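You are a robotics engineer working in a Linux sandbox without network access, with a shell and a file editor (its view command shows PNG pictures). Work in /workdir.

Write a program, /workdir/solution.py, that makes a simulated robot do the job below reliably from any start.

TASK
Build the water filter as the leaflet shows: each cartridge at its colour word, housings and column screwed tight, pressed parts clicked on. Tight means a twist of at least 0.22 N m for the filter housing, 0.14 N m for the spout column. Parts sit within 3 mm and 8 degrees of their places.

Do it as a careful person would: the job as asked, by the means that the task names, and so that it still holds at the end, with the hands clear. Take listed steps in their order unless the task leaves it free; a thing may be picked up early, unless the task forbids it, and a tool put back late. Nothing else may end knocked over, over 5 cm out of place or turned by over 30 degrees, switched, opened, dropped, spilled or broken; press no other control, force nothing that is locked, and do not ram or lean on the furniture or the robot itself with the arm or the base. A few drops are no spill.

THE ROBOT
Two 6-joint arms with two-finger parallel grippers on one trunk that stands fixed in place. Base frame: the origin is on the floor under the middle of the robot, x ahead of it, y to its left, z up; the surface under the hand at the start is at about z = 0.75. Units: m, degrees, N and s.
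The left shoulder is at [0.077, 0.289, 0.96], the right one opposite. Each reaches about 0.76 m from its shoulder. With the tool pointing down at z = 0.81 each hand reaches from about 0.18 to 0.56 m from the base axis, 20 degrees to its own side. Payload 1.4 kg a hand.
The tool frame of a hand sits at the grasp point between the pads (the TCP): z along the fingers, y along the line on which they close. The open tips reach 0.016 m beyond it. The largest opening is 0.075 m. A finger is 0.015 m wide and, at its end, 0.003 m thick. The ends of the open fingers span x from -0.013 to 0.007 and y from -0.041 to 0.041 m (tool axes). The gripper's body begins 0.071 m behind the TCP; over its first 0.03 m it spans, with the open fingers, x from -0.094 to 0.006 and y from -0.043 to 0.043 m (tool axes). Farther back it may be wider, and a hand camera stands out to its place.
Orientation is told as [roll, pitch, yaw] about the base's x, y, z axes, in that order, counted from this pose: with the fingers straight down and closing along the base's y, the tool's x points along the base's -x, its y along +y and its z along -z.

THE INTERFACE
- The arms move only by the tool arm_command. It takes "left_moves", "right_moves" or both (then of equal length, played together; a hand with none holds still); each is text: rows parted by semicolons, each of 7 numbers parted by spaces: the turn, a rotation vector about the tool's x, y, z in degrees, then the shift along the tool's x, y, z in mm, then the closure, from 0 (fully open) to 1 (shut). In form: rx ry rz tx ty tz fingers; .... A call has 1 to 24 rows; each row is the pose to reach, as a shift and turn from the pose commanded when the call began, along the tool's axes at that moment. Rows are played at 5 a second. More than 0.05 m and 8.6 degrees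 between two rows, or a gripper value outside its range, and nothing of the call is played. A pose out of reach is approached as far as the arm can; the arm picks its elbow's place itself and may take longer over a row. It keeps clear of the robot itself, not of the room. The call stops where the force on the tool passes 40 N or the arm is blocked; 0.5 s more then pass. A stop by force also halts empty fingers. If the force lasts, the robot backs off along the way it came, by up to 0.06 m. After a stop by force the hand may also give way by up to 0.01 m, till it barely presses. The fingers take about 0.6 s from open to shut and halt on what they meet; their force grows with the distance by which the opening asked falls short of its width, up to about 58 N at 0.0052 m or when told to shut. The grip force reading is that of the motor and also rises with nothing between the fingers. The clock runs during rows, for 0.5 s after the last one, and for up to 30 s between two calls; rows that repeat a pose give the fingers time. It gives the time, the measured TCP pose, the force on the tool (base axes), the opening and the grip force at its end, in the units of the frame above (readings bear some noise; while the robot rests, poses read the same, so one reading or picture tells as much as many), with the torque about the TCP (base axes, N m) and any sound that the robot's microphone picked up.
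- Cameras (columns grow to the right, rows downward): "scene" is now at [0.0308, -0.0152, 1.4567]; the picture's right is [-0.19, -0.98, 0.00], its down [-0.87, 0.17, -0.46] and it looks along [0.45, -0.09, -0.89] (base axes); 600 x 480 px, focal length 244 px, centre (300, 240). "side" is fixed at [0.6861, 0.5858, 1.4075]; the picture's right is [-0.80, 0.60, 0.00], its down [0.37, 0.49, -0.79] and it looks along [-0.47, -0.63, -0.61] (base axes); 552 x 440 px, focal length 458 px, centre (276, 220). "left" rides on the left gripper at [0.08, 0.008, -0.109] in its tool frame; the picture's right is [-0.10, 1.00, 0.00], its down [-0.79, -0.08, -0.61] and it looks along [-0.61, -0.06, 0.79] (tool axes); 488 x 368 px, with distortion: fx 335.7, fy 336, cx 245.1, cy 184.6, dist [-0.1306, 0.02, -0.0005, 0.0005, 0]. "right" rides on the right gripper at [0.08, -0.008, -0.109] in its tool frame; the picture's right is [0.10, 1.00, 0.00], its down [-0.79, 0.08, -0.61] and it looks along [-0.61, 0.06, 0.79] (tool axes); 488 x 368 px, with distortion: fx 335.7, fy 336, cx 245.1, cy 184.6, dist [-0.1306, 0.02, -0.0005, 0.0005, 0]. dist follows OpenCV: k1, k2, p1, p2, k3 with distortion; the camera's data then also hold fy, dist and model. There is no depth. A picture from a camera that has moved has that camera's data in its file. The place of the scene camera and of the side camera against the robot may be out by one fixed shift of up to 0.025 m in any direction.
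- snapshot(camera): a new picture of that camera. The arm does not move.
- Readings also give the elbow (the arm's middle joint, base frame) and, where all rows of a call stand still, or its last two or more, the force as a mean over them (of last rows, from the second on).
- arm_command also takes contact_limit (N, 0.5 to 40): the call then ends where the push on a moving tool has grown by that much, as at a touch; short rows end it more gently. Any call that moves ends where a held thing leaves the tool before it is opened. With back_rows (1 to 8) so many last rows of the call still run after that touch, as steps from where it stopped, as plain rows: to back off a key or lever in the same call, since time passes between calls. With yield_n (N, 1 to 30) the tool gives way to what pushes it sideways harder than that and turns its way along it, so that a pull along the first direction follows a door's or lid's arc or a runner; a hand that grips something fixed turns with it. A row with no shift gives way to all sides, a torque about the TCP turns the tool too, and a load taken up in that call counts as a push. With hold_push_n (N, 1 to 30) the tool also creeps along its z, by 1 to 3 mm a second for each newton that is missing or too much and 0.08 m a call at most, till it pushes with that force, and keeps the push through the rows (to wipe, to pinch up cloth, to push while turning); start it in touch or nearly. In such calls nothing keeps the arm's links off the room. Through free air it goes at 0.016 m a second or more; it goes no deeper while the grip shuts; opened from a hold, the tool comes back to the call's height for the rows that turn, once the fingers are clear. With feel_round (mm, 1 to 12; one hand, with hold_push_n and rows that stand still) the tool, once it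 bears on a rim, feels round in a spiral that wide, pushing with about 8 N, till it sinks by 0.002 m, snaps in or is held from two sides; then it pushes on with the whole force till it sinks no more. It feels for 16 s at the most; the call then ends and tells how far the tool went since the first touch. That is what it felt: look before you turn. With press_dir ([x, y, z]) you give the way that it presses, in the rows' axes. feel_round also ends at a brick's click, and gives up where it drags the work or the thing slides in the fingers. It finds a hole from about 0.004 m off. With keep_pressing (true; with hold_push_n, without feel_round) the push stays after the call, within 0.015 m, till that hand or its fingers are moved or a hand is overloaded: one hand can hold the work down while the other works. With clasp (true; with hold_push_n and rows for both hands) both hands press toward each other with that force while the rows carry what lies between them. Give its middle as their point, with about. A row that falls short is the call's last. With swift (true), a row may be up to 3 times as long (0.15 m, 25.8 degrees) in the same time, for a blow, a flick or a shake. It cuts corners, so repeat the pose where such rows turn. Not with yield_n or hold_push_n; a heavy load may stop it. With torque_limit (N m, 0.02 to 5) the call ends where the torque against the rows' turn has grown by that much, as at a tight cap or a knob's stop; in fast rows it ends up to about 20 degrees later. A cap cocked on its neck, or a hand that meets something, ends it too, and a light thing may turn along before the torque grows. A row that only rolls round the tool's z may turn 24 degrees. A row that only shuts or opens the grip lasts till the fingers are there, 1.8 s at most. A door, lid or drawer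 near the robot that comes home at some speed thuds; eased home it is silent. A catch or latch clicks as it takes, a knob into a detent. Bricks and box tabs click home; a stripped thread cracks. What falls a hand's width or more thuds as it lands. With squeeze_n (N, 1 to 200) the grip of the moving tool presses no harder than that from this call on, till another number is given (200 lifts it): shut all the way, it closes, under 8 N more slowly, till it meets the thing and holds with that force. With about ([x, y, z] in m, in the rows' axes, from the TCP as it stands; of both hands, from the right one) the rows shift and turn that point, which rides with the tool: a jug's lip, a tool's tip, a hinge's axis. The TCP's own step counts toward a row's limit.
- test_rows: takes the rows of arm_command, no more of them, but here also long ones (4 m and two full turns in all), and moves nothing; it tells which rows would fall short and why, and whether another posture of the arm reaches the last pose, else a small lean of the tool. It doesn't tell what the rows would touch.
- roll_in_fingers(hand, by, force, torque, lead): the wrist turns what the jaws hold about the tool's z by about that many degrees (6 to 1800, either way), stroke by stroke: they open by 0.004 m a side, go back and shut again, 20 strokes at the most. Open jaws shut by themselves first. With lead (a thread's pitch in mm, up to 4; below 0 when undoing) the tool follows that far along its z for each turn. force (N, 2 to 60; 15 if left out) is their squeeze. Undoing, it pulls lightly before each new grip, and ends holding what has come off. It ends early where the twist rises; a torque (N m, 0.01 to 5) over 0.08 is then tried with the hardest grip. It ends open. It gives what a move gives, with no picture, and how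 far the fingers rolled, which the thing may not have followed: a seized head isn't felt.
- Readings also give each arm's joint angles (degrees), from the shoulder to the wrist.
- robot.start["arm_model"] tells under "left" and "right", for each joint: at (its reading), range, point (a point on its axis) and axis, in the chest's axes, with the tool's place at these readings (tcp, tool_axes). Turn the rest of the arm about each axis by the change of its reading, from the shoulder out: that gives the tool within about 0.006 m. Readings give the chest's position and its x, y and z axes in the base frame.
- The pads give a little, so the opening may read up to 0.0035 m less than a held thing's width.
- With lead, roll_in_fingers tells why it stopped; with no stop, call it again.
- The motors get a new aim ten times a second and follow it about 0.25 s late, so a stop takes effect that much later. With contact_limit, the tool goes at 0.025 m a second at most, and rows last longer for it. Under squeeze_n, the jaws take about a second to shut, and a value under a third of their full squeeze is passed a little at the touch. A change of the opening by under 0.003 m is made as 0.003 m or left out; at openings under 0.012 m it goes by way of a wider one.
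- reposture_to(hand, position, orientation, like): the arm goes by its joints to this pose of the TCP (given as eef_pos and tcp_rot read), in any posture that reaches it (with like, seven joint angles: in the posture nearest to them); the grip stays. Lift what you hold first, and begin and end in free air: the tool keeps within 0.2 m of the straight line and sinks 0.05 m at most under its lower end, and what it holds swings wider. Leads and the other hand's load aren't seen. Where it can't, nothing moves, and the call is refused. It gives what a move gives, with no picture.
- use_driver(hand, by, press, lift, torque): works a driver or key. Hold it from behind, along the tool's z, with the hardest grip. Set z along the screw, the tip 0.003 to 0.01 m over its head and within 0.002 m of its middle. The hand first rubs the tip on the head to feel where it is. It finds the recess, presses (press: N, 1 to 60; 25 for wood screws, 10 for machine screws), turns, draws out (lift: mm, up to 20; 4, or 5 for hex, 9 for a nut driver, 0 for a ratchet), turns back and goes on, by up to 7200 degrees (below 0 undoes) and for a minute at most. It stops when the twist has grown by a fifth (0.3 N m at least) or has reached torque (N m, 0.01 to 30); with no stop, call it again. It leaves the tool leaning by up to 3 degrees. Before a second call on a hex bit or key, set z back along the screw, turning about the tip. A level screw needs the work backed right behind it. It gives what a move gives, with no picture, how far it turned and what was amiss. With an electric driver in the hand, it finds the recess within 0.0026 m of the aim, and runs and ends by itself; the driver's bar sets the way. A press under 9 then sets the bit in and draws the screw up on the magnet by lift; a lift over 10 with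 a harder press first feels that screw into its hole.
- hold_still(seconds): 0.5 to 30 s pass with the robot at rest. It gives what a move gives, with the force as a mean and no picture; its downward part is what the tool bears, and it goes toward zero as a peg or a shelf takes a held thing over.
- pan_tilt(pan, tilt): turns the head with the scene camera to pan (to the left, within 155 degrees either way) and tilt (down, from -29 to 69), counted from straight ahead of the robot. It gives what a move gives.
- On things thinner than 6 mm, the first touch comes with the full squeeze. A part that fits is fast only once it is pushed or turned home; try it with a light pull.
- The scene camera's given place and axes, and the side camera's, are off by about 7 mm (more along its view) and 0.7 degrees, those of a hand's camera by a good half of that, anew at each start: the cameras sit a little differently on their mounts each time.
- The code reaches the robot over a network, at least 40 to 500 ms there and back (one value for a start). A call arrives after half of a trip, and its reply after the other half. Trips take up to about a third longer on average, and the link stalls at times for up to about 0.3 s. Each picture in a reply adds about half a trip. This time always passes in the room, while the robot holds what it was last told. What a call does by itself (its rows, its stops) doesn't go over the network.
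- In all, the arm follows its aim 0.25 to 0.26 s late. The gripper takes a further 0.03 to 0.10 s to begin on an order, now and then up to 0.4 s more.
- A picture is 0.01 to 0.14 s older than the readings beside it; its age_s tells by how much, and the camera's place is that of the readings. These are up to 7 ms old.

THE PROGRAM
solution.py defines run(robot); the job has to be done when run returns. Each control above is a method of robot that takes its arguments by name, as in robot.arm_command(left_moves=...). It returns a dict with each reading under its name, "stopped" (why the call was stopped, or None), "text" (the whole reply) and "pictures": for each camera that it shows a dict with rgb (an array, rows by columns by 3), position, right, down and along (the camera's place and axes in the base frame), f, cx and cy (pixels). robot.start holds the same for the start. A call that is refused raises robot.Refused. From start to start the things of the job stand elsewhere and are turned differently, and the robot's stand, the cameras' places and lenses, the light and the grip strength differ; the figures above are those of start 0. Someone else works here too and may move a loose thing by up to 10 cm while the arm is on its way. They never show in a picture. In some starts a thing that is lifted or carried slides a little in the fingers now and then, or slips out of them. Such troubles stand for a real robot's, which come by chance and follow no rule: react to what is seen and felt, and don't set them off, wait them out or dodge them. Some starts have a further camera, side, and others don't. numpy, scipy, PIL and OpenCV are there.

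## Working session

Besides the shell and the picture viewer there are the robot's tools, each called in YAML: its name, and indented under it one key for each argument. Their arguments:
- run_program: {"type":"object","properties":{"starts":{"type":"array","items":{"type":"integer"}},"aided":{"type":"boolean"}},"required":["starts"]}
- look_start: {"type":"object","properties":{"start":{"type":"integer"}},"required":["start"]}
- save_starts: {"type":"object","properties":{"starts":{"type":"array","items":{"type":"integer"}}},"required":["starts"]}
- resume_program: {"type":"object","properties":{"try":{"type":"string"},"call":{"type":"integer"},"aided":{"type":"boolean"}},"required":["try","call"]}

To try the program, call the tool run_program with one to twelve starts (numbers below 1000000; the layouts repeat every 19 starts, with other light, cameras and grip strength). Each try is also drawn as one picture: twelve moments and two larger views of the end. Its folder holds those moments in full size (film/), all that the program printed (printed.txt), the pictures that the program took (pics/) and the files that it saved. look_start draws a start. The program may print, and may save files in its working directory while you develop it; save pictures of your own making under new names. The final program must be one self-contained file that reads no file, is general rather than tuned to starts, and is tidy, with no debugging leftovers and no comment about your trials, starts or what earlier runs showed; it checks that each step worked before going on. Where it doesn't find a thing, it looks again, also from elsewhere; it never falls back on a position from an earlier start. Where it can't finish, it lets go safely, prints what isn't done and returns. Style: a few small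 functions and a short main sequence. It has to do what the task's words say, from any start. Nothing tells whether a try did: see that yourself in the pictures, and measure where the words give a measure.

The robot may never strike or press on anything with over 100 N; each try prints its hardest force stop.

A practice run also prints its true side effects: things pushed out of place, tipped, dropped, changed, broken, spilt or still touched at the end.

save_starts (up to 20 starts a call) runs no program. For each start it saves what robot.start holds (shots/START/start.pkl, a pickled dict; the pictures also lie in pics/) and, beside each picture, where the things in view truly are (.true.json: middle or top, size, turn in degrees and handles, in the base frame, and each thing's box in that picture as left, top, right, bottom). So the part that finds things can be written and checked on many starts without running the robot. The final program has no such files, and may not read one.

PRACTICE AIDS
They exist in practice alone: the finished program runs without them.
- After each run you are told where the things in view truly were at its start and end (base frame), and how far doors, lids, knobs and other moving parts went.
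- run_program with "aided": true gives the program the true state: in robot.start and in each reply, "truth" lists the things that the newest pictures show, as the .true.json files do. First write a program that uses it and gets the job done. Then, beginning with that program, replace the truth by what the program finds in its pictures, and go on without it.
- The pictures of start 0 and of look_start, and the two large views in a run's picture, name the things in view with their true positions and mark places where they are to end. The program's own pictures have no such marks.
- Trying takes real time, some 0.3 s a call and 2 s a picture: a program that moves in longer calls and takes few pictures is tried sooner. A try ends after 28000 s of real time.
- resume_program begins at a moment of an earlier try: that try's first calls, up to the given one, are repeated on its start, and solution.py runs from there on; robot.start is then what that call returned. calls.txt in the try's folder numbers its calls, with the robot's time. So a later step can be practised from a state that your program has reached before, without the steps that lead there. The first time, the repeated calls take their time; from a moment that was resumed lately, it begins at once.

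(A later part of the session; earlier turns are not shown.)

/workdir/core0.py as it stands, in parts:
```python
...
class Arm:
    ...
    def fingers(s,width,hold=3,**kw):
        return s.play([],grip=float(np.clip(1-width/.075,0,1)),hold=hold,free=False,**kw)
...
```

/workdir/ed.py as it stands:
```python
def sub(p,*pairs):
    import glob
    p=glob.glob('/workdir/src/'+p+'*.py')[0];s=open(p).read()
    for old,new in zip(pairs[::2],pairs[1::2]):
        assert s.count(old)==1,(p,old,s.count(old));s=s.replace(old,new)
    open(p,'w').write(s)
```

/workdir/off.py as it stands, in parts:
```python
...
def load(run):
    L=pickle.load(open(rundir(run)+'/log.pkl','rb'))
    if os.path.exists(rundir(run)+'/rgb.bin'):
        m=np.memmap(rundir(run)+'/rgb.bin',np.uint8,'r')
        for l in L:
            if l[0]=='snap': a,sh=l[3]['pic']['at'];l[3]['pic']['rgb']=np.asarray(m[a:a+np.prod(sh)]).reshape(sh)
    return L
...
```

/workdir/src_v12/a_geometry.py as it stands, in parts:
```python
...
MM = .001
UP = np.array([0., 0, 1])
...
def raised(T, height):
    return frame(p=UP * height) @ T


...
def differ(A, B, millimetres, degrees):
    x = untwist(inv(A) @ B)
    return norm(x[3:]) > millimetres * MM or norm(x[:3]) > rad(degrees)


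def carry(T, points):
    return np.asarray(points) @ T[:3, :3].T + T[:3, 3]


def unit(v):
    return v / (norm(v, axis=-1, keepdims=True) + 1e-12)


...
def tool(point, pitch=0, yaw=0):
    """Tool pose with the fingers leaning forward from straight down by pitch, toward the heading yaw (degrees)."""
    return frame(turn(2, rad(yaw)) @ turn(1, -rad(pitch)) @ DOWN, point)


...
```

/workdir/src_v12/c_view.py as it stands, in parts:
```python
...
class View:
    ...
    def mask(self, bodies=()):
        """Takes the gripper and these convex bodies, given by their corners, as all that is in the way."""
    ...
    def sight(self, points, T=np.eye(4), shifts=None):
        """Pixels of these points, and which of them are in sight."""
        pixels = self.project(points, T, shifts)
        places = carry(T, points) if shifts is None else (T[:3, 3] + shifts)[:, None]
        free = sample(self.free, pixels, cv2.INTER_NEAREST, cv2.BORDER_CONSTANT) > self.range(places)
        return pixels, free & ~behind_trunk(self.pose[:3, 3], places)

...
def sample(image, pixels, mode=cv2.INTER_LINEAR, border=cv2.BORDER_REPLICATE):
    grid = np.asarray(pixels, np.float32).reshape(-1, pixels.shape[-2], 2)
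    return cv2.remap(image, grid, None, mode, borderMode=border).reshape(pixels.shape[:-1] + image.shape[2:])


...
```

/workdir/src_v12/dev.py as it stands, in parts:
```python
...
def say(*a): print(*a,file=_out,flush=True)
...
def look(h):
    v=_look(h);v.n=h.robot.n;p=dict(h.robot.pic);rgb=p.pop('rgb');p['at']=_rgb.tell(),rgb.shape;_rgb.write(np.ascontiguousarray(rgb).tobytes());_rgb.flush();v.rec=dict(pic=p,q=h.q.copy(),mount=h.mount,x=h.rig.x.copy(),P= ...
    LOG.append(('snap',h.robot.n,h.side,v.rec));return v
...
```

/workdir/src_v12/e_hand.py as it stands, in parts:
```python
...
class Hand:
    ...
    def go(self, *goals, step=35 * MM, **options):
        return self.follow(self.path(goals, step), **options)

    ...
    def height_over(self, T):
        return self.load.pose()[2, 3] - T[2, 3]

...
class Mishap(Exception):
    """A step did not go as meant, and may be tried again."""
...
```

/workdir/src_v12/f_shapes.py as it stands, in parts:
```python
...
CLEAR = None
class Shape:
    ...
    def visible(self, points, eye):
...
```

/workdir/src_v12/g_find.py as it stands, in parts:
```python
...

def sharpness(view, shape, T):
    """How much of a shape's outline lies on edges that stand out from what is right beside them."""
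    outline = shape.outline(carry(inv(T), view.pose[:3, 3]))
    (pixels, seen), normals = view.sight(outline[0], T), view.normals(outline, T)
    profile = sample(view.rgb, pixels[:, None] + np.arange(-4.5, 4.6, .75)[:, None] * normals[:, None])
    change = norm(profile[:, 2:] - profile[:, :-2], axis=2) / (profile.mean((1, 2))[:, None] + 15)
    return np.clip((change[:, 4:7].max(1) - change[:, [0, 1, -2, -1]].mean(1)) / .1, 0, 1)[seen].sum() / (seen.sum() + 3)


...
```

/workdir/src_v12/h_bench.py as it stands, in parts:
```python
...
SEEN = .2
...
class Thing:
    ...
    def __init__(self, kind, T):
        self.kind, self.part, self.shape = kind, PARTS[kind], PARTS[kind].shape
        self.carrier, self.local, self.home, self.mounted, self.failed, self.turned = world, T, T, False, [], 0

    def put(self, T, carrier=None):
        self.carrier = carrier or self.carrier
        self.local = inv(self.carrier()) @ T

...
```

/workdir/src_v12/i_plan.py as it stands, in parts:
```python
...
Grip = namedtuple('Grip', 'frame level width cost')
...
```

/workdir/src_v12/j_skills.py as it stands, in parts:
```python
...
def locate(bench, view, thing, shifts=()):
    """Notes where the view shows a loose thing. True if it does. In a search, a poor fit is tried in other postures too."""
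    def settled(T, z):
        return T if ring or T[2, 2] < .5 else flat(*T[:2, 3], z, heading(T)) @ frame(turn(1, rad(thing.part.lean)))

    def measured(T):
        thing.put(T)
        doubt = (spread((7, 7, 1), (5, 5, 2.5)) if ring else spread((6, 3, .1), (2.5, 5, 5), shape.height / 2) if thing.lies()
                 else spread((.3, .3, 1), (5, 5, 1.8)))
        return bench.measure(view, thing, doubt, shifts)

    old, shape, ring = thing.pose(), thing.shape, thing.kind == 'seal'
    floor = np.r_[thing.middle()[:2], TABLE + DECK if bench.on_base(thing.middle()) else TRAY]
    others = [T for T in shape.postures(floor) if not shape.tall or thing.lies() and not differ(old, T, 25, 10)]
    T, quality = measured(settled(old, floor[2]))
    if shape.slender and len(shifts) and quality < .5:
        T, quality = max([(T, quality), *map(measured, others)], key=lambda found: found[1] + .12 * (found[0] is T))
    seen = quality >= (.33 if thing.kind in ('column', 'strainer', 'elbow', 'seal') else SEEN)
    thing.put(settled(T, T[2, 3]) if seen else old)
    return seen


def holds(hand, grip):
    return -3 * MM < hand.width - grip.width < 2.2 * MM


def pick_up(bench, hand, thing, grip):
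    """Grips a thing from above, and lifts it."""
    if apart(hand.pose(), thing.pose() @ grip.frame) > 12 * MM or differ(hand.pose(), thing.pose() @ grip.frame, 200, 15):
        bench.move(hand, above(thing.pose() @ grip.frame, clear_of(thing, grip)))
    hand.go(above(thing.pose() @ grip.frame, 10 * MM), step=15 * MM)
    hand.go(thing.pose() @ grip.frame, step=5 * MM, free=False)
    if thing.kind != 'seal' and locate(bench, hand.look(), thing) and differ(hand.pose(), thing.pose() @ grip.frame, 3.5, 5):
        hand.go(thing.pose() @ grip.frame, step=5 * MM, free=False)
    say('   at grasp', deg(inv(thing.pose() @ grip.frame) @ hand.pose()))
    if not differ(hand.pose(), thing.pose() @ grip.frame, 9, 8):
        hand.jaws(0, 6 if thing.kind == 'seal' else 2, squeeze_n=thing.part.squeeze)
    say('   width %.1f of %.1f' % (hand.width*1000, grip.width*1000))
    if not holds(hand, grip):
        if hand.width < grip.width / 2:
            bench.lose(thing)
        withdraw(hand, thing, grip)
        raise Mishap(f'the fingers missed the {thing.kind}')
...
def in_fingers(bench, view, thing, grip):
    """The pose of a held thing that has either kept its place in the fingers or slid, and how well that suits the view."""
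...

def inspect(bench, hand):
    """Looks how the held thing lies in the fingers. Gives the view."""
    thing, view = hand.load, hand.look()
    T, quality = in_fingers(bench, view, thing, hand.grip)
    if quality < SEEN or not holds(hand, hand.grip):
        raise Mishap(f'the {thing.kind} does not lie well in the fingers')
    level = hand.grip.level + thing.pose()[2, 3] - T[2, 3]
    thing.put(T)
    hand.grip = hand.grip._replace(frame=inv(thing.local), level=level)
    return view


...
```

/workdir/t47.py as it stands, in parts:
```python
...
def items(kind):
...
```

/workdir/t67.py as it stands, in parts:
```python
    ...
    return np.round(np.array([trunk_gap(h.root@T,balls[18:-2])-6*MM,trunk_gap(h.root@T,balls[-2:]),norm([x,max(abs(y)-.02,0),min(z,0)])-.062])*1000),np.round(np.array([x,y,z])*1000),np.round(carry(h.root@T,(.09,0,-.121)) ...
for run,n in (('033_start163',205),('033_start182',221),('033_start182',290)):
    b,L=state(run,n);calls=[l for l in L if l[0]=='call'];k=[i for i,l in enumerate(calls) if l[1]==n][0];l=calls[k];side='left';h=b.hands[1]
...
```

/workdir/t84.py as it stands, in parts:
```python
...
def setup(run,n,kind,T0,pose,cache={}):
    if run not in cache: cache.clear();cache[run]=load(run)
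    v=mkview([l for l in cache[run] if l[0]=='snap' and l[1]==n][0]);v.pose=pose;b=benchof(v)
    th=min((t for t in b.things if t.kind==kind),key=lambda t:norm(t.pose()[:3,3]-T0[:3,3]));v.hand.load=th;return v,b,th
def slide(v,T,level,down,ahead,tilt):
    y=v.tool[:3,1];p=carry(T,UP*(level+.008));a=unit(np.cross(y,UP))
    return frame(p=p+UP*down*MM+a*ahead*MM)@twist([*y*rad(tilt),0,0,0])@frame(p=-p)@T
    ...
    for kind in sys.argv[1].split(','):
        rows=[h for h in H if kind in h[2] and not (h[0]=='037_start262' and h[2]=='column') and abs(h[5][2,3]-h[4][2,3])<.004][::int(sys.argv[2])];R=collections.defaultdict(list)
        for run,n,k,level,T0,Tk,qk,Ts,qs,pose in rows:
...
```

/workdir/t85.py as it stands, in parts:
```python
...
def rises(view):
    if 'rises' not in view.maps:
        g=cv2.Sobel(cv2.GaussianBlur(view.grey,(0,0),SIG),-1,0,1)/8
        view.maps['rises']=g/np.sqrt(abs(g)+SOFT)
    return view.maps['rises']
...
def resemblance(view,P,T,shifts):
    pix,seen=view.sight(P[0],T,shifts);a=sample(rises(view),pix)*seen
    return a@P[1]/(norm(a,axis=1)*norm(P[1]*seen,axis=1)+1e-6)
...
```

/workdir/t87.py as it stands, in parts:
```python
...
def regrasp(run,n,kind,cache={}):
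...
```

View /workdir/v/a.png

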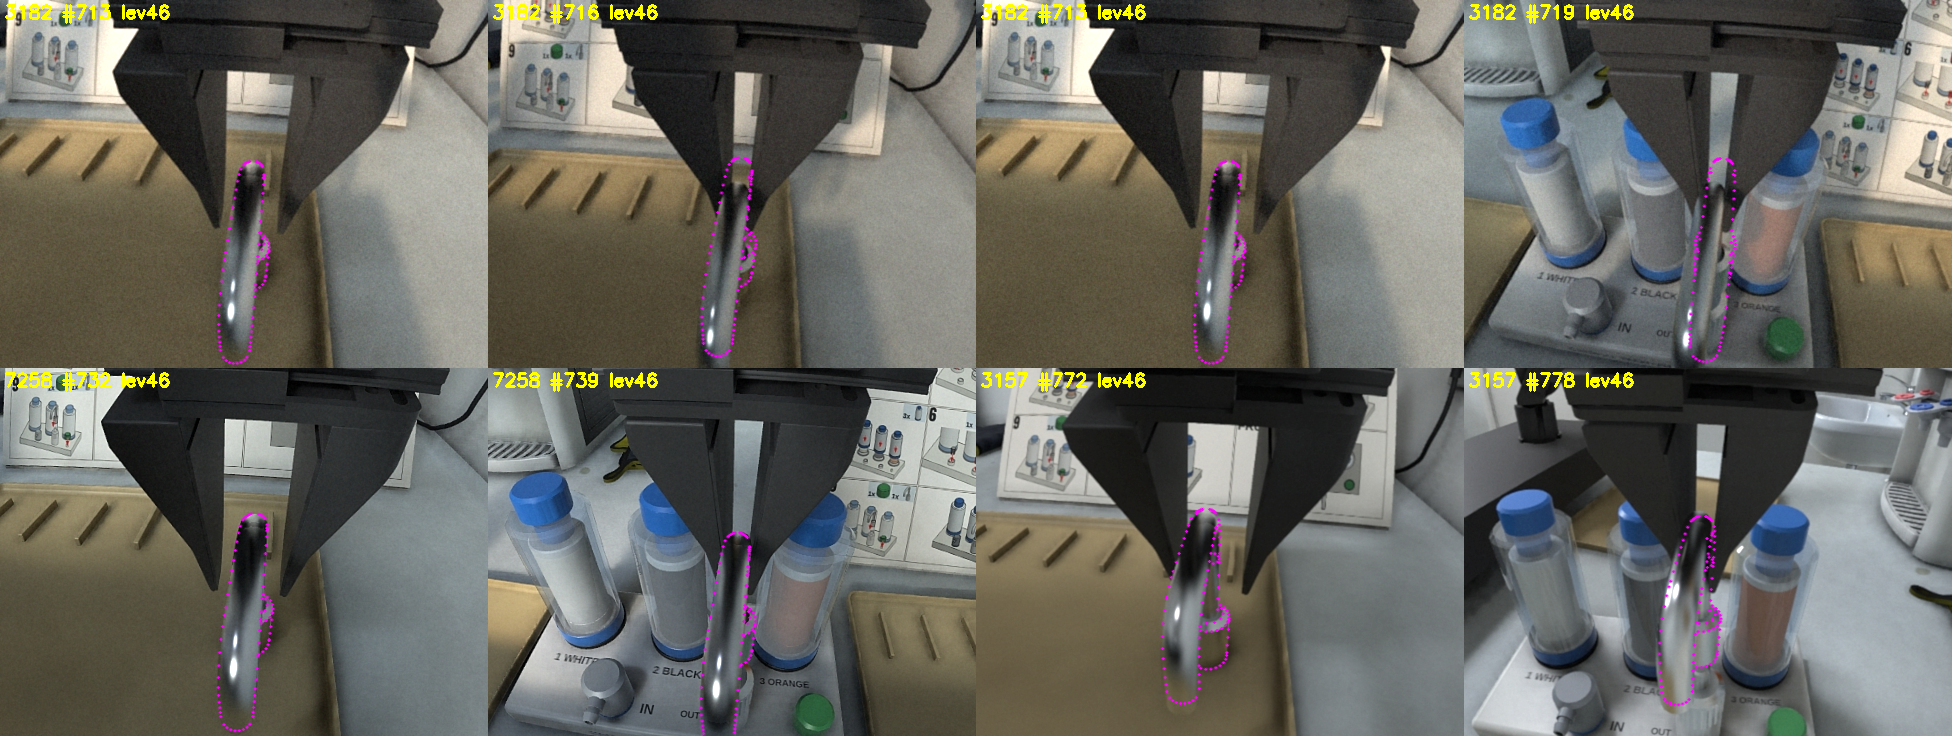

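```bash
cd /workdir && cat > t88.py <<'E'
from t87 import *
def portrait3(view,shape,T):
    eye, points = carry(inv(T), view.pose[:3, 3]), []
    rods = [(np.arange(low - MM, high + 2 * MM, .7 * MM)[:, None] * UP, radius) for low, high, radius, colour in shape.drums if colour is not CLEAR]
    for line, radius in rods + [(np.linspace(line[:-1], line[1:], 5, False, axis=1).reshape(-1, 3), radius) for line, radius, _ in shape.tubes]:
        along = unit(np.gradient(line, axis=0))
        side = unit(np.cross(along, eye - line))
        points += [line + radius * (np.cross(side, along) * np.cos(a) + side * np.sin(a)) for a in np.linspace(-1.2, 1.2, 12)]
    points = np.vstack(points)
    pixels, seen = view.sight(points, T)
    seen &= shape.visible(points, eye)
    return points[seen], sample(rises(view), pixels)[seen]
if __name__=='__main__':
  for kind in sys.argv[1].split(','):
    rows=[h for h in H if kind in h[2]][::int(sys.argv[2])];R=[]
    for run,n,k,level,T0,Tk,qk,Ts,qs,pose in rows:
        g=regrasp(run,n,k)
        if g is None: continue
        gv,GT,gq=g
        v,b,th=setup(run,n,k,T0,pose);b.mask(v,T0,th.shape);o=[]
        P=portrait3(gv,th.shape,GT)
        zs=np.arange(-30,12,.5);S=np.array([v.tool[:3,1]*y+UP*z for z in zs for y in (-1,0,1)])*MM
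        r=resemblance(v,P,T0,S).reshape(-1,3).max(1);i=r.argmax();far=abs(zs-zs[i])>3.5
        o=[zs[i],r[i],r[far].max(),r[abs(zs)<2].max()]
        R.append(o+[gq])
        if abs(o[0])>2: print(run[2:3]+run[-3:],n,gv.n,k[:6],'gq %.2f'%gq,np.round(o,2),'| kept dz %.1f q %.2f slid dz %.1f q %.2f'%((Tk-T0)[2,3]*1000,qk,(Ts-T0)[2,3]*1000,qs))
    R=np.array(R);print(kind,len(R),'ncc',np.percentile(R[:,1],[5,50]),'margin',np.percentile(R[:,1]-R[:,2],[5,25,50]),flush=True)
E
time python3 t88.py spout,column,orange,white,black 1
```

```text
3157 778 772 spout gq 0.55 [-4.    0.22  0.19  0.1 ] | kept dz -0.3 q 0.59 slid dz 0.8 q 0.50
3182 716 713 spout gq 0.65 [-7.5   0.6   0.32  0.08] | kept dz 0.0 q 0.52 slid dz -20.9 q 0.47
3182 719 713 spout gq 0.65 [6.   0.23 0.21 0.14] | kept dz 1.3 q 0.46 slid dz -10.8 q 0.40
5244 165 162 spout gq 0.66 [-7.5   0.53  0.29  0.15] | kept dz -3.4 q 0.63 slid dz -4.4 q 0.62
7258 736 732 spout gq 0.69 [3.5  0.75 0.36 0.56] | kept dz 1.5 q 0.70 slid dz 2.0 q 0.70
7258 739 732 spout gq 0.69 [2.5  0.48 0.23 0.42] | kept dz 0.1 q 0.75 slid dz 0.1 q 0.74
7263 627 623 spout gq 0.52 [3.   0.4  0.35 0.3 ] | kept dz -0.3 q 0.62 slid dz -0.5 q 0.56
7263 630 623 spout gq 0.52 [4.   0.43 0.29 0.18] | kept dz 0.3 q 0.68 slid dz 0.3 q 0.67
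spout 64 ncc [0.325 0.565] margin [0.052 0.248 0.318]
7262 592 587 column gq 0.46 [-2.5   0.57  0.21  0.43] | kept dz 3.4 q 0.38 slid dz -24.7 q 0.44
7262 665 587 column gq 0.46 [-7.    0.52  0.2   0.07] | kept dz -2.1 q 0.38 slid dz -8.9 q 0.46
column 66 ncc [0.468 0.685] margin [0.265 0.392 0.477]
3157 213 207 orange gq 0.53 [-14.     0.27   0.2    0.2 ] | kept dz 0.0 q 0.47 slid dz 0.0 q 0.47
3157 217 207 orange gq 0.53 [-12.5    0.2    0.18   0.18] | kept dz 0.1 q 0.43 slid dz 0.1 q 0.43
3163 145 135 orange gq 0.43 [-4.    0.58  0.27  0.19] | kept dz -2.9 q 0.44 slid dz -3.1 q 0.44
3167 172 168 orange gq 0.46 [2.5  0.38 0.28 0.33] | kept dz -0.1 q 0.48 slid dz -0.1 q 0.48
3182 167 160 orange gq 0.52 [-3.    0.37  0.19  0.15] | kept dz -2.8 q 0.58 slid dz -2.8 q 0.59
5201 88 82 orange gq 0.51 [-4.5   0.62  0.22 -0.1 ] | kept dz -4.2 q 0.53 slid dz -4.3 q 0.53
5201 92 82 orange gq 0.51 [-6.    0.53  0.18 -0.04] | kept dz -1.2 q 0.37 slid dz -5.6 q 0.59
5220 88 82 orange gq 0.52 [-5.    0.37  0.35  0.35] | kept dz -0.0 q 0.55 slid dz 0.0 q 0.55
5239 89 83 orange gq 0.46 [-10.     0.33   0.17   0.17] | kept dz 0.1 q 0.48 slid dz 0.0 q 0.48
7252 196 190 orange gq 0.52 [-13.     0.22   0.2    0.2 ] | kept dz -0.1 q 0.40 slid dz -0.0 q 0.40
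7255 215 210 orange gq 0.46 [-15.     0.28   0.22   0.22] | kept dz -0.0 q 0.53 slid dz -0.1 q 0.53
orange 78 ncc [0.26  0.622] margin [0.027 0.168 0.36 ]
3163 193 187 white  gq 0.54 [-4.    0.41  0.33  0.33] | kept dz -0.4 q 0.54 slid dz -0.4 q 0.54
3167 217 212 white  gq 0.52 [-5.    0.5   0.4   0.41] | kept dz -0.0 q 0.54 slid dz -0.0 q 0.54
3182 208 203 white  gq 0.54 [-5.    0.37  0.2   0.18] | kept dz -0.6 q 0.56 slid dz -0.7 q 0.57
5201 133 128 white  gq 0.55 [-5.5   0.47  0.23  0.18] | kept dz -0.3 q 0.54 slid dz -0.3 q 0.54
5220 130 125 white  gq 0.48 [-5.    0.4   0.24  0.24] | kept dz -0.7 q 0.53 slid dz -0.7 q 0.53
5239 132 127 white  gq 0.52 [-7.    0.41  0.33  0.22] | kept dz -0.1 q 0.51 slid dz -0.1 q 0.51
7253 203 198 white  gq 0.49 [-5.5   0.36  0.36  0.36] | kept dz 0.2 q 0.58 slid dz 0.2 q 0.58
7253 207 198 white  gq 0.49 [-5.    0.41  0.34  0.35] | kept dz 0.2 q 0.55 slid dz 0.4 q 0.53
7258 195 190 white  gq 0.45 [-3.5   0.39  0.31  0.31] | kept dz -0.1 q 0.59 slid dz -0.1 q 0.59
7262 217 212 white  gq 0.53 [-4.5   0.43  0.42  0.42] | kept dz -0.4 q 0.56 slid dz -0.4 q 0.57
white 56 ncc [0.387 0.551] margin [0.023 0.101 0.223]
3162 237 234 black  gq 0.41 [-25.     0.68   0.34   0.04] | kept dz -1.4 q 0.28 slid dz -26.4 q 0.53
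7250 185 182 black  gq 0.56 [-20.5    0.68   0.22   0.14] | kept dz -0.2 q 0.30 slid dz -20.7 q 0.72
black 52 ncc [0.437 0.676] margin [0.155 0.274 0.452]
real	1m10.316s
user	1m27.725s
sys	0m2.520s
```

```bash
cd /workdir && cat ed.py && python3 - <<'E'
from ed import sub
sub('g_', '''def sharpness(view, shape, T):''', '''def shading(view):
    """How the brightness rises down the picture, with strong edges toned down."""
    slope = cv2.Sobel(cv2.GaussianBlur(view.grey, (0, 0), 1), -1, 0, 1) / 8
    return slope / np.sqrt(abs(slope) + .01)


def portrait(view, shape, T):
    """Points all over the side of a shape that the view shows, and the shading there."""
    eye, points = carry(inv(T), view.pose[:3, 3]), []
    rods = [(np.arange(low - MM, high + 2 * MM, .7 * MM)[:, None] * UP, radius)
            for low, high, radius, colour in shape.drums if colour is not CLEAR]
    rods += [(np.linspace(line[:-1], line[1:], 5, False, axis=1).reshape(-1, 3), radius) for line, radius, _ in shape.tubes]
    for line, radius in rods:
        along = unit(np.gradient(line, axis=0))
        side = unit(np.cross(along, eye - line))
        points += [line + radius * (np.cross(side, along) * np.cos(a) + side * np.sin(a)) for a in np.linspace(-1.2, 1.2, 12)]
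    points = np.vstack(points)
    pixels, seen = view.sight(points, T)
    seen &= shape.visible(points, eye)
    return points[seen], sample(shading(view), pixels)[seen]


def resemblance(view, points, shades, T, shifts):
    """For each shift of the pose T, how much the view resembles a portrait."""
    pixels, seen = view.sight(points, T, shifts)
    found = sample(shading(view), pixels) * seen
    return found @ shades / (norm(found, axis=1) * norm(shades * seen, axis=1) + 1e-6)


def sharpness(view, shape, T):''')
sub('h_', '''self.carrier, self.local, self.home, self.mounted, self.failed, self.turned = world, T, T, False, [], 0''',
 '''self.carrier, self.local, self.home, self.mounted = world, T, T, False
        self.failed, self.turned, self.portrait = [], 0, None''')
sub('j_', '''    T, quality = measured(settled(old, floor[2]))''', '''    T, quality = measured(settled(old, floor[2] if len(shifts) else old[2, 3]))''',
'''    if thing.kind != 'seal' and locate(bench, hand.look(), thing) and differ(hand.pose(), thing.pose() @ grip.frame, 3.5, 5):
        hand.go(thing.pose() @ grip.frame, step=5 * MM, free=False)
''','''    if thing.kind != 'seal':
        view = hand.look()
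        thing.portrait = portrait(view, thing.shape, thing.pose()) if locate(bench, view, thing) and thing.shape.tall else None
        if differ(hand.pose(), thing.pose() @ grip.frame, 3.5, 5):
            hand.go(thing.pose() @ grip.frame, step=5 * MM, free=False)
''',
'''def inspect(bench, hand):
    """Looks how the held thing lies in the fingers. Gives the view."""
    thing, view = hand.load, hand.look()
    T, quality = in_fingers(bench, view, thing, hand.grip)
    if quality < SEEN or not holds(hand, hand.grip):
        raise Mishap(f'the {thing.kind} does not lie well in the fingers')
    level = hand.grip.level + thing.pose()[2, 3] - T[2, 3]
    thing.put(T)
    hand.grip = hand.grip._replace(frame=inv(thing.local), level=level)
    return view
''','''def note_hold(hand, T):
    """Notes that the held thing is at the pose T."""
    level = hand.grip.level + hand.height_over(T)
    hand.load.put(T)
    hand.grip = hand.grip._replace(frame=inv(hand.load.local), level=level)


def note_slide(hand, view):
    """Notes how far the held thing has slid in the fingers, where its portrait from before the grip clearly shows that."""
    if hand.load.portrait and len(hand.load.portrait[0]):
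        shifts = np.array([view.tool[:3, 1] * y + UP * z for z in np.arange(-30, 12, .5) for y in (-1, 0, 1)]) * MM
        scores = resemblance(view, *hand.load.portrait, hand.load.pose(), shifts)
        say('    #%d portrait %.2f at %.1f, here %.2f' % (view.n, scores.max(), shifts[scores.argmax(), 2] * 1000, scores[abs(shifts[:, 2]) < 2 * MM].max()))
        if scores.max() > max(.45, scores[abs(shifts[:, 2]) < 2 * MM].max() + .33):
            say('   SLID by portrait %.1f' % (shifts[scores.argmax(), 2] * 1000))
            note_hold(hand, raised(hand.load.pose(), shifts[scores.argmax(), 2]))


def inspect(bench, hand):
    """Looks how the held thing lies in the fingers. Gives the view."""
    thing, view = hand.load, hand.look()
    note_slide(hand, view)
    T, quality = in_fingers(bench, view, thing, hand.grip)
    if quality < SEEN or not holds(hand, hand.grip):
        raise Mishap(f'the {thing.kind} does not lie well in the fingers')
    note_hold(hand, T)
    return view
''')
E
cat > t89.py <<'E'
from t87 import regrasp
import off,collections
from off import *
from t84 import H,setup,slide
rng=np.random.default_rng(0)
for kind in sys.argv[1].split(','):
    rows=[h for h in H if kind in h[2] and not (h[0] in('037_start262','033_start182','035_start244') and h[2] in('column','spout')) and abs(h[5][2,3]-h[4][2,3])<.004][::int(sys.argv[2])];R=collections.defaultdict(list)
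    for run,n,k,level,T0,Tk,qk,Ts,qs,pose in rows:
        g=regrasp(run,n,k)
        if g is None: continue
        v,b,th=setup(run,n,k,T0,pose);P=off.portrait(g[0],th.shape,g[1]);h=v.hand;h.height_over=lambda T:th.pose()[2,3]-T[2,3]
        for down in (0,3,5,8,12):
            S=slide(v,Tk,level*MM,down,rng.normal()*(down>0),rng.uniform(-1,1)*min(down,7))
            for use in (0,1):
                th.put(S);h.grip=Grip(None,(level-down)*MM,0,0);th.portrait=P if use else None;v.mask()
                note_slide(h,v);T,q=in_fingers(b,v,th,h.grip);d=(T[:3,3]-Tk[:3,3])*1000
                R[down,use].append([norm(d[:2]),abs(d[2])])
    print(kind,len(rows))
    for use in (0,1): print('  ',use,{d:'xy %.1f/%d%% z %.1f/%d%%'%(np.median(r[:,0]),100*np.mean(r[:,0]>3),np.median(r[:,1]),100*np.mean(r[:,1]>3)) for (d,u),r in R.items() if u==use for r in [np.array(r)]},flush=True)
E
(python3 t89.py column 2 > v/o1.txt &  python3 t89.py spout 3 > v/o2.txt; wait); cat v/o1.txt v/o2.txt
```

```text
def sub(p,*pairs):
    import glob
    p=glob.glob('/workdir/src/'+p+'*.py')[0];s=open(p).read()
    for old,new in zip(pairs[::2],pairs[1::2]):
        assert s.count(old)==1,(p,old,s.count(old));s=s.replace(old,new)
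    open(p,'w').write(s)
column 29
   0 {0: 'xy 0.1/0% z 0.1/0%', 3: 'xy 0.3/0% z 0.4/10%', 5: 'xy 1.2/34% z 1.2/34%', 8: 'xy 1.4/13% z 6.5/62%', 12: 'xy 1.6/27% z 9.9/58%'}
   1 {0: 'xy 0.1/0% z 0.1/0%', 3: 'xy 0.3/0% z 0.2/6%', 5: 'xy 0.2/3% z 0.2/0%', 8: 'xy 0.3/3% z 0.3/0%', 12: 'xy 0.3/10% z 0.3/0%'}
spout 20
   0 {0: 'xy 1.2/0% z 1.5/5%', 3: 'xy 1.3/5% z 1.8/15%', 5: 'xy 2.1/40% z 2.0/35%', 8: 'xy 1.7/20% z 1.9/25%', 12: 'xy 1.9/30% z 1.8/20%'}
   1 {0: 'xy 1.2/0% z 1.5/5%', 3: 'xy 1.3/5% z 1.8/15%', 5: 'xy 2.1/40% z 2.0/35%', 8: 'xy 1.6/15% z 1.8/15%', 12: 'xy 1.5/15% z 2.0/15%'}
```

```bash
cd /workdir && python3 - <<'E'
import re,glob,collections,numpy as np
R=collections.defaultdict(list)
for f in sorted(glob.glob('runs/03[0-9]_*/dev.txt')):
    k=None;pk=None
    for l in open(f):
        if l.startswith('MARK'): k=l.split()[5]
        m=re.search(r'peck tries (\d+) miss .* depth (\S+)',l)
        if m: pk=(int(m[1]),float(m[2]))
        m=re.search(r'thread height (\S+) lift (\S+)',l)
        if m: R[k].append((f[5:17],pk[0],pk[1],float(m[1]),float(m[2])))
for k,r in R.items():
    a=np.array([x[1:] for x in r]);print(k,len(r));print(' caught',np.percentile(a[a[:,3]<5],[0,5,50,95,100],axis=0).T.round(1).tolist())
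    print(' not',[x for x in r if x[4]>=5])
    print(' odd',[x for x in r if x[4]<5 and (x[4]>3 or x[3]>(9 if k=='column' else 14))])
E
grep -n "" runs/038_start304/calls.txt | wc -l
```

```text
housing 83
 caught [[1.0, 1.0, 2.0, 5.0, 7.0], [-1.7, -0.9, 1.0, 1.9, 2.3], [6.9, 7.6, 8.7, 10.5, 11.4], [-1.6, -0.4, 1.7, 3.5, 4.7]]
 not [('033_start165', 2, 0.3, 8.9, 9.3), ('033_start167', 2, -0.4, 10.3, 7.5), ('033_start167', 1, -0.3, 10.2, 7.2), ('037_start252', 1, -1.6, 11.4, 8.3), ('037_start253', 4, -0.5, 10.4, 8.2), ('037_start254', 1, 0.1, 9.5, 5.4), ('037_start258', 2, 0.4, 9.7, 6.7)]
 odd [('030_start166', 4, 1.6, 7.6, 3.4), ('033_start153', 3, 0.9, 8.9, 3.7), ('033_start154', 1, 1.3, 8.0, 3.2), ('033_start159', 1, -0.9, 8.4, 3.1), ('033_start165', 2, 0.4, 6.9, 3.9), ('033_start167', 1, -0.4, 10.3, 4.2), ('037_start250', 1, -0.8, 10.5, 4.7), ('037_start267', 6, 1.4, 8.4, 3.4)]
column 39
 caught [[1.0, 1.0, 2.0, 5.0, 6.0], [3.4, 3.6, 5.6, 6.8, 7.1], [3.5, 3.7, 4.6, 6.5, 8.0], [-0.3, 0.2, 1.6, 2.4, 4.8]]
 not [('030_start168', 3, 5.5, 5.6, 5.0), ('033_start167', 3, 3.9, 6.4, 11.8)]
 odd [('033_start163', 3, 3.5, 8.0, 4.8)]
653
```

```bash
cd /workdir && head -c 1500 runs/038_start304/calls.txt; echo; sed -n '520,590p' runs/038_start304/calls.txt | cut -c1-220; ls runs/038_start304/
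```

```text
1 3.6 s arm_command
2 5.8 s arm_command
3 6.0 s snapshot
4 15.2 s arm_command
5 15.5 s snapshot
6 18.8 s arm_command
7 19.1 s snapshot
8 23.9 s arm_command
9 24.2 s snapshot
10 26.5 s arm_command
11 26.7 s snapshot
12 32.7 s arm_command
13 33.6 s arm_command
14 33.9 s snapshot
15 40.2 s arm_command
16 41.9 s arm_command
17 42.3 s snapshot
18 45.1 s arm_command
19 45.4 s snapshot
20 51.2 s arm_command
21 52.4 s arm_command
22 52.8 s snapshot
23 54.8 s arm_command
24 55.1 s snapshot
25 59.1 s arm_command
26 59.3 s snapshot
27 61.6 s arm_command
28 61.9 s snapshot
29 67.7 s arm_command
30 68.0 s snapshot
31 73.9 s arm_command
32 76.7 s arm_command
33 76.9 s snapshot
34 80.0 s arm_command
35 80.2 s snapshot
36 83.1 s arm_command
37 83.4 s snapshot
38 87.0 s arm_command
39 87.3 s snapshot
40 89.9 s arm_command
41 94.4 s arm_command
42 94.7 s snapshot
43 97.0 s arm_command
44 97.3 s snapshot
45 99.4 s arm_command
46 99.6 s snapshot
47 104.2 s arm_command
48 104.5 s snapshot
49 107.5 s arm_command
50 107.8 s snapshot
51 113.7 s arm_command
52 114.9 s arm_command
53 115.2 s snapshot
54 118.2 s arm_command
55 118.6 s snapshot
56 121.4 s arm_command
57 121.7 s snapshot
58 127.6 s arm_command
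59 128.8 s arm_command
60 129.1 s snapshot
61 131.1 s arm_command
62 131.4 s snapshot
63 134.0 s arm_command
64 134.2 s snapshot
65 139.7 s arm_command
66 139.9 s snapshot
67 142.3 s arm_command
68 142.5 s snapshot
69 148.4 s arm_command
70 148.7 s snapshot
71 154.5 s arm_command
72 157.3 s arm_com
520 1264.3 s snapshot
521 1266.5 s arm_command
522 1268.4 s arm_command
523 1274.4 s arm_command
524 1277.4 s arm_command
525 1277.7 s snapshot
526 1280.9 s arm_command
527 1282.8 s arm_command
528 1284.5 s arm_command
529 1286.4 s arm_command
530 1288.2 s arm_command
531 1289.5 s arm_command
532 1291.1 s arm_command
533 1292.6 s arm_command
534 1294.2 s arm_command
535 1295.8 s arm_command
536 1296.9 s arm_command
537 1298.3 s arm_command
538 1300.1 s arm_command
539 1300.4 s snapshot
540 1309.2 s arm_command
541 1313.0 s arm_command
542 1316.2 s arm_command
543 1316.6 s snapshot
544 1318.7 s arm_command
545 1320.3 s arm_command
546 1320.6 s snapshot
547 1322.1 s arm_command
548 1324.4 s arm_command
549 1326.4 s arm_command
550 1326.6 s snapshot
551 1333.1 s arm_command
552 1335.8 s arm_command
553 1336.0 s snapshot
554 1338.6 s arm_command
555 1340.9 s arm_command
556 1342.6 s arm_command
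557 1344.2 s arm_command
558 1346.1 s arm_command
559 1347.9 s arm_command
560 1349.5 s arm_command
561 1351.5 s arm_command
562 1353.2 s arm_command
563 1354.6 s arm_command
564 1356.6 s arm_command
565 1358.8 s arm_command
566 1360.8 s arm_command
567 1362.7 s arm_command
568 1364.7 s arm_command
569 1366.5 s arm_command
570 1368.3 s arm_command
571 1370.6 s arm_command
572 1373.3 s arm_command
573 1375.9 s arm_command
574 1378.3 s arm_command
575 1380.7 s arm_command
576 1383.1 s arm_command
577 1385.0 s arm_command
578 1386.5 s arm_command
579 1388.9 s arm_command
580 1390.5 s arm_command
581 1392.0 s arm_command
582 1393.2 s arm_command
583 1394.6 s arm_command
584 1396.8 s arm_command
585 1405.2 s arm_command
586 1406.2 s arm_command
587 1406.4 s snapshot
588 1409.2 s arm_command
589 1410.5 s arm_command
590 1414.3 s arm_command
calls.txt
film
film.png
pics
printed.txt
solution.py
```

```bash
cd /workdir && cat src/i_*.py | sed -n 1,174p
```

```text
# ---------------------------------------------------------------- choosing how to hold a part

# The tool's pose in the part's frame, the height of the fingertips there, the part's width, and what speaks against it.
Grip = namedtuple('Grip', 'frame level width cost')
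Plan = namedtuple('Plan', 'cost hand grip poses')
PITCHES = -27, -20, -15, -10, 0, 10, 20, 27, 34, 41, 48, 55, 62
ROOM = 17 * MM


def pitch_cost(pitch):
    return ((pitch - 18) / 20) ** 2


def pad_height(pitch):
    """How many millimetres the middle of the pads is above the fingertips."""
    return 6 * np.cos(rad(pitch)) + 6.5 * abs(np.sin(rad(pitch)))


def wall_grip(radius, level, pitch, turn, cost=0):
    """A grip on the wall of a ring, at the ring's +y side."""
    side = 1 if abs(turn) < 90 else -1
    T = flat(0, 0, 0, rad(turn)) @ tool((0, side * radius * MM, level * MM), pitch) @ frame(p=(-pitch / 7 * MM, 0, -16 * MM))
    return Grip(T, level * MM, 4.3 * MM, pitch_cost(pitch) + cost)


@functools.cache
def grips(kind):
    part, found = PARTS[kind], []
    for (rank, level), pitch, turn in itertools.product(enumerate(part.levels), PITCHES, part.turns):
        if kind == 'seal':
            found.append(wall_grip(WALL, level, pitch, turn))
            continue
        height = level + pad_height(pitch)
        width = 2 * next(radius for _, high, radius, _ in part.shape.drums if high > level * MM)
        cost = pitch_cost(pitch) + rank * (4 if kind == 'housing' else 1) + (np.sin(rad(turn)) / .35) ** 2
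        found.append(Grip(tool(UP * height * MM, pitch, turn) @ frame(p=(0, 0, -10 * MM)), level * MM, width, cost))
    return found


@functools.cache
def lying_grips(kind, righting=False):
    """Grips on a lying part: all, or those from over its top end, with which it can be stood up."""
    shape, found = PARTS[kind].shape, []
    along, pose = .58 * shape.height, shape.postures((0, 0, 0))[1]
    width = 2 * next(radius for _, high, radius, _ in shape.drums if high > along)
    for pitch, turn in itertools.product((-36, -31, *PITCHES[:-1]), (0, 180)):
        height = max(shape.radius - 2 * MM, pad_height(pitch) * MM)
        T = inv(pose) @ tool((along - shape.height / 2, 0, height), pitch, turn) @ frame(p=(0, 0, -10 * MM))
        found.append(Grip(T, along - 9 * MM, width, pitch_cost(pitch) / 4))
    return [grip for grip in found if not righting or grip.frame[2, 2] < -.4]


class Site:
    """A pose at which a thing is gripped or let go, and what stands round it. The hand has to reach it from above,
    with the thing at least as high as rise, turned by each of the swings and pushing with this force. A round thing
    may have any heading. Seals lie on rails that run from front to back, and the fingers have to miss those."""

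    def __init__(self, bench, thing, T, rise=0, swings=(0,), force=0, keyed=False):
        self.thing, self.T, self.rise, self.swings, self.force, self.known = thing, T, rise, swings, force, {}
        self.keyed = keyed or thing.shape.keyed or T[2, 2] < .5
        self.on_rails = thing.kind == 'seal' and thing.shape.below_deck(T) and T[2, 2] > .96
        others = [other for other in bench.things if other is not thing and not other.under(T, thing.shape)]
        self.beside = [one for other in others for one in other.shape.blocks(other.pose())] + bench.backdrop
        self.below = [block(UP * TABLE, UP * TRAY, 2)]
        (self.beside if thing.shape.below_deck(T) else self.below).extend(bench.base_blocks())

    def cost(self, hand, grip, T):
        low = T @ grip.frame
        high = above(low, max(self.rise, clear_of(self.thing, grip)))
        q, width = [hand.joints(low), hand.joints(high)], min(grip.width + ROOM, OPEN)
        room = min(hand.room(one, width) for one in np.linspace(*q, 4)) / MM
        if room <= -5 or low[1, 3] * hand.outward < -.25:
            return np.inf
        balls, wrist, q = gripper_balls(round(width, 3)), wrist_balls(q[0]), np.degrees(q)
        gap = min(clearance(low, balls, self.beside), clearance(low, balls[54:], self.below), clearance(hand.root, wrist, self.beside)) / MM
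        limit = np.minimum(q - np.degrees(LOW), np.degrees(HIGH) - q).min()
        failed = sum(np.exp(-(norm(low - pose) / .3) ** 2 - (apart(low, pose) / .03) ** 2) for pose in self.thing.failed)
        sight = np.linspace([*carry(high, hand.mount[:3, 3]), 0], [*carry(T, UP * self.thing.shape.height / 2), 8 * MM], 6)
        hidden = 2.5 if behind_trunk(sight[0, :3], T[:3, 3] - [self.thing.shape.radius, 0, 0]) else min(-clearance(world(), sight, self.beside) / (8 * MM), 1.5)
        rails, rolled = self.on_rails * 4 * (abs(low[1, 1]) - .3), (self.thing.kind == 'seal') * 7 * abs(low[2, 1])
        weak = 9 * (self.force > 0 and hand.room(hand.pressing(low, inv(grip.frame), self.force), grip.width) <= 0)
        faults = ((15 - gap) / 4, 7 - gap, (10 - room) / 4, -room, (-41 - q[0, 2]) / 5, (-48 - q[1, 2]) / 2.5, (8 - limit) / 3,
                  abs(q[0, 4]) / 50, abs(q[0, 5]) / 80, hidden, weak, rails, rolled)
        return (np.maximum(faults, 0) ** 2).sum() + 8 * failed if gap > 0 else np.inf

    def turned(self, grip, yaw):
        """The thing's pose with which the tool has this heading."""
        angle = rad(yaw) - heading(self.T @ grip.frame)
        return self.T @ flat(0, 0, 0, angle) if self.thing.kind == 'seal' else swivelled(self.T, angle)

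    def best(self, hand, grip):
        """The least cost of this grip here, and the thing's pose for it."""
        if (hand, id(grip)) not in self.known:
            yaws = 15 * (round(hand.azimuth(self.T[:3, 3]) / 15) + np.arange(-6, 7))
            rolls = (0, -17, 17) if self.T[2, 2] < .5 and self.thing.shape.tall else (0,)
            poses = [self.T @ flat(0, 0, 0, rad(roll)) for roll in rolls] if self.keyed else [self.turned(grip, yaw) for yaw in yaws]
            costs = np.array([self.cost(hand, grip, T) for T in poses] + [np.inf] * len(self.swings))
            costs = np.max([np.roll(costs, k) for k in self.swings], 0)
            self.known[hand, id(grip)] = costs.min(), poses[costs.argmin()]
        return self.known[hand, id(grip)]


def clear_of(thing, grip):
    """How far the hand has to rise for its fingers to be well clear of the thing."""
    return thing.shape.height - grip.level + 20 * MM


def plan(bench, choices, *sites):
    """The hand and the grip that serve best at all these sites."""
    best = Plan(np.inf, None, None, None)
    for grip, hand in itertools.product(sorted(choices, key=lambda grip: grip.cost), bench.hands):
        cost, poses = grip.cost, []
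        for site in sites:
            if cost < best.cost:
                more, T = site.best(hand, grip)
                cost, poses = cost + more, poses + [T]
        if cost < best.cost:
            best = Plan(cost, hand, grip, poses)
    return best


def plan_transfer(bench, thing, target):
    """The best plan to take a thing to the target or, where no one grip will do, to a free spot on the way.
    Also tells which of these it is. A thing that lies is first stood up, or laid where it can be stood up."""
    def onward(spot):
        if spot.T[2, 2] < .5:
            return plan(bench, lying_grips(thing.kind, righting=True), spot).cost + 25
        return plan(bench, grips(thing.kind), spot, target).cost

    source, choices = Site(bench, thing, thing.pose()), (lying_grips if thing.lies() else grips)(thing.kind)
    best = plan(bench, [] if thing.lies() else choices, source, target)
    total, direct = best.cost, True
    for T in free_spots(bench, thing):
        if total > 14 and (thing.lies() or apart(T, thing.pose()) > 30 * MM):
            spot = Site(bench, thing, T)
            first = plan(bench, choices, source, spot)
            cost = first.cost + 6 + (onward(spot) if first.cost + 6 < total else 0)
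            if cost < total:
                best, total, direct = first, cost, False
    return total, best, direct


def free_spots(bench, thing):
    """Poses at which a thing can be put down: where others stood before, and on the base's deck. One that lies may be
    laid again, and need not be brought quite upright, as it then drops onto its foot. The spout stands only on its peg."""
    if thing.kind == 'spout':
        return [thing.home]
    shape, points = thing.shape, bench.vacant + [carry(bench.rig.base(), (x * MM, -38 * MM, DECK)) for x in (-90, 0, 75)]
    blocks = [one for other in bench.things if other is not thing for one in other.shape.blocks(other.pose())] + bench.base_blocks()[3:]
    poses = [flat(*point, rad(degrees)) for point in points if clearance(frame(p=point), np.array([[0, 0, 0, shape.radius]]), blocks) > 3 * MM
             for degrees in range(0, 360, 45 if shape.keyed else 360)]
    if not thing.lies():
        return poses
    rod = np.linspace([0, 0, 0, shape.radius], [0, 0, shape.height, shape.radius], 6)
    return ([T @ frame(turn(1, rad(side * (4 if shape.tall else 14)))) for T in poses for side in (-1, 1)]
            + [T for point in bench.vacant for T in shape.postures(point)[1::5 if shape.tall else 1]
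               if clearance(T, rod, blocks + bench.base_blocks()) > 5 * MM])


def plan_strokes(bench, thing):
    """The hand, the grip, the thing's pose at the start and the angle of the longest stroke that turns it."""
    site, best = Site(bench, thing, thing.pose()), (-np.inf,)
    for hand, grip in itertools.product(bench.hands, grips(thing.kind)):
        poses = [site.turned(grip, hand.azimuth(site.T[:3, 3]) + yaw) for yaw in range(90, -91, -10)]
        costs = [site.cost(hand, grip, T) for T in poses]
        for first, last in itertools.combinations(range(len(poses)), 2):
            worth = 6 * np.log(min(last - first, 14)) - max(costs[first:last + 1]) / 2 - grip.cost / 4 + grip.level / (10 * MM)
            if worth > best[0] and last - first <= 14:
                best = worth, hand, grip, poses[first], 10 * (last - first)
    if len(best) == 1:
        raise Mishap(f'there is no room to turn the {thing.kind}')
    return best[1:]
```

```bash
cd /workdir && ls runs/038_start304/pics | tail -30 | tr '\n' ' '; cat runs/038_start304/pics/$(ls runs/038_start304/pics | grep json | tail -1); cat pm.py | head -30
```

```text
564_right.json 564_right.png 573_left.json 573_left.png 576_left.json 576_left.png 581_left.json 581_left.png 595_left.json 595_left.png 599_right.json 599_right.png 603_right.json 603_right.png 607_right.json 607_right.png 610_right.json 610_right.png 645_right.json 645_right.png 656_right.json 656_right.png 667_right.json 667_right.png 679_right.json 679_right.png 690_right.json 690_right.png 701_right.json 701_right.png {"position": [0.249, -0.2588, 0.9421], "right": [-0.9294, 0.3674, -0.0337], "down": [0.1009, 0.3408, 0.9347], "along": [0.3549, 0.8653, -0.3539], "f": 335.7, "cx": 245.1, "cy": 184.6, "fy": 336.0, "dist": [-0.1306, 0.02, -0.0005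, 0.0005, 0], "model": "radial", "age_s": 0.108}import sys,glob,cv2,numpy as np
from PIL import Image
from vis import tile
run,a,b=sys.argv[1],int(sys.argv[2]),int(sys.argv[3]);cols=int(sys.argv[4]);s=float(sys.argv[5]);box=eval(sys.argv[6]) if len(sys.argv)>6 else None
F=sorted(glob.glob(f'runs/{run}/pics/*.png'))[a:b or None];ims=[]
for f in F:
    im=np.array(Image.open(f).convert('RGB'))[::-1,::-1]
    if box: im=im[box[1]:box[3],box[0]:box[2]]
    im=np.clip(im*200./np.percentile(im,97),0,255).astype(np.uint8);im=cv2.resize(im,None,fx=s,fy=s,interpolation=cv2.INTER_CUBIC);cv2.putText(im,f.split('/')[-1][:-4],(4,18),0,.6,(255,255,0),2);ims.append(im)
tile(ims,'v/a.png',cols)
```

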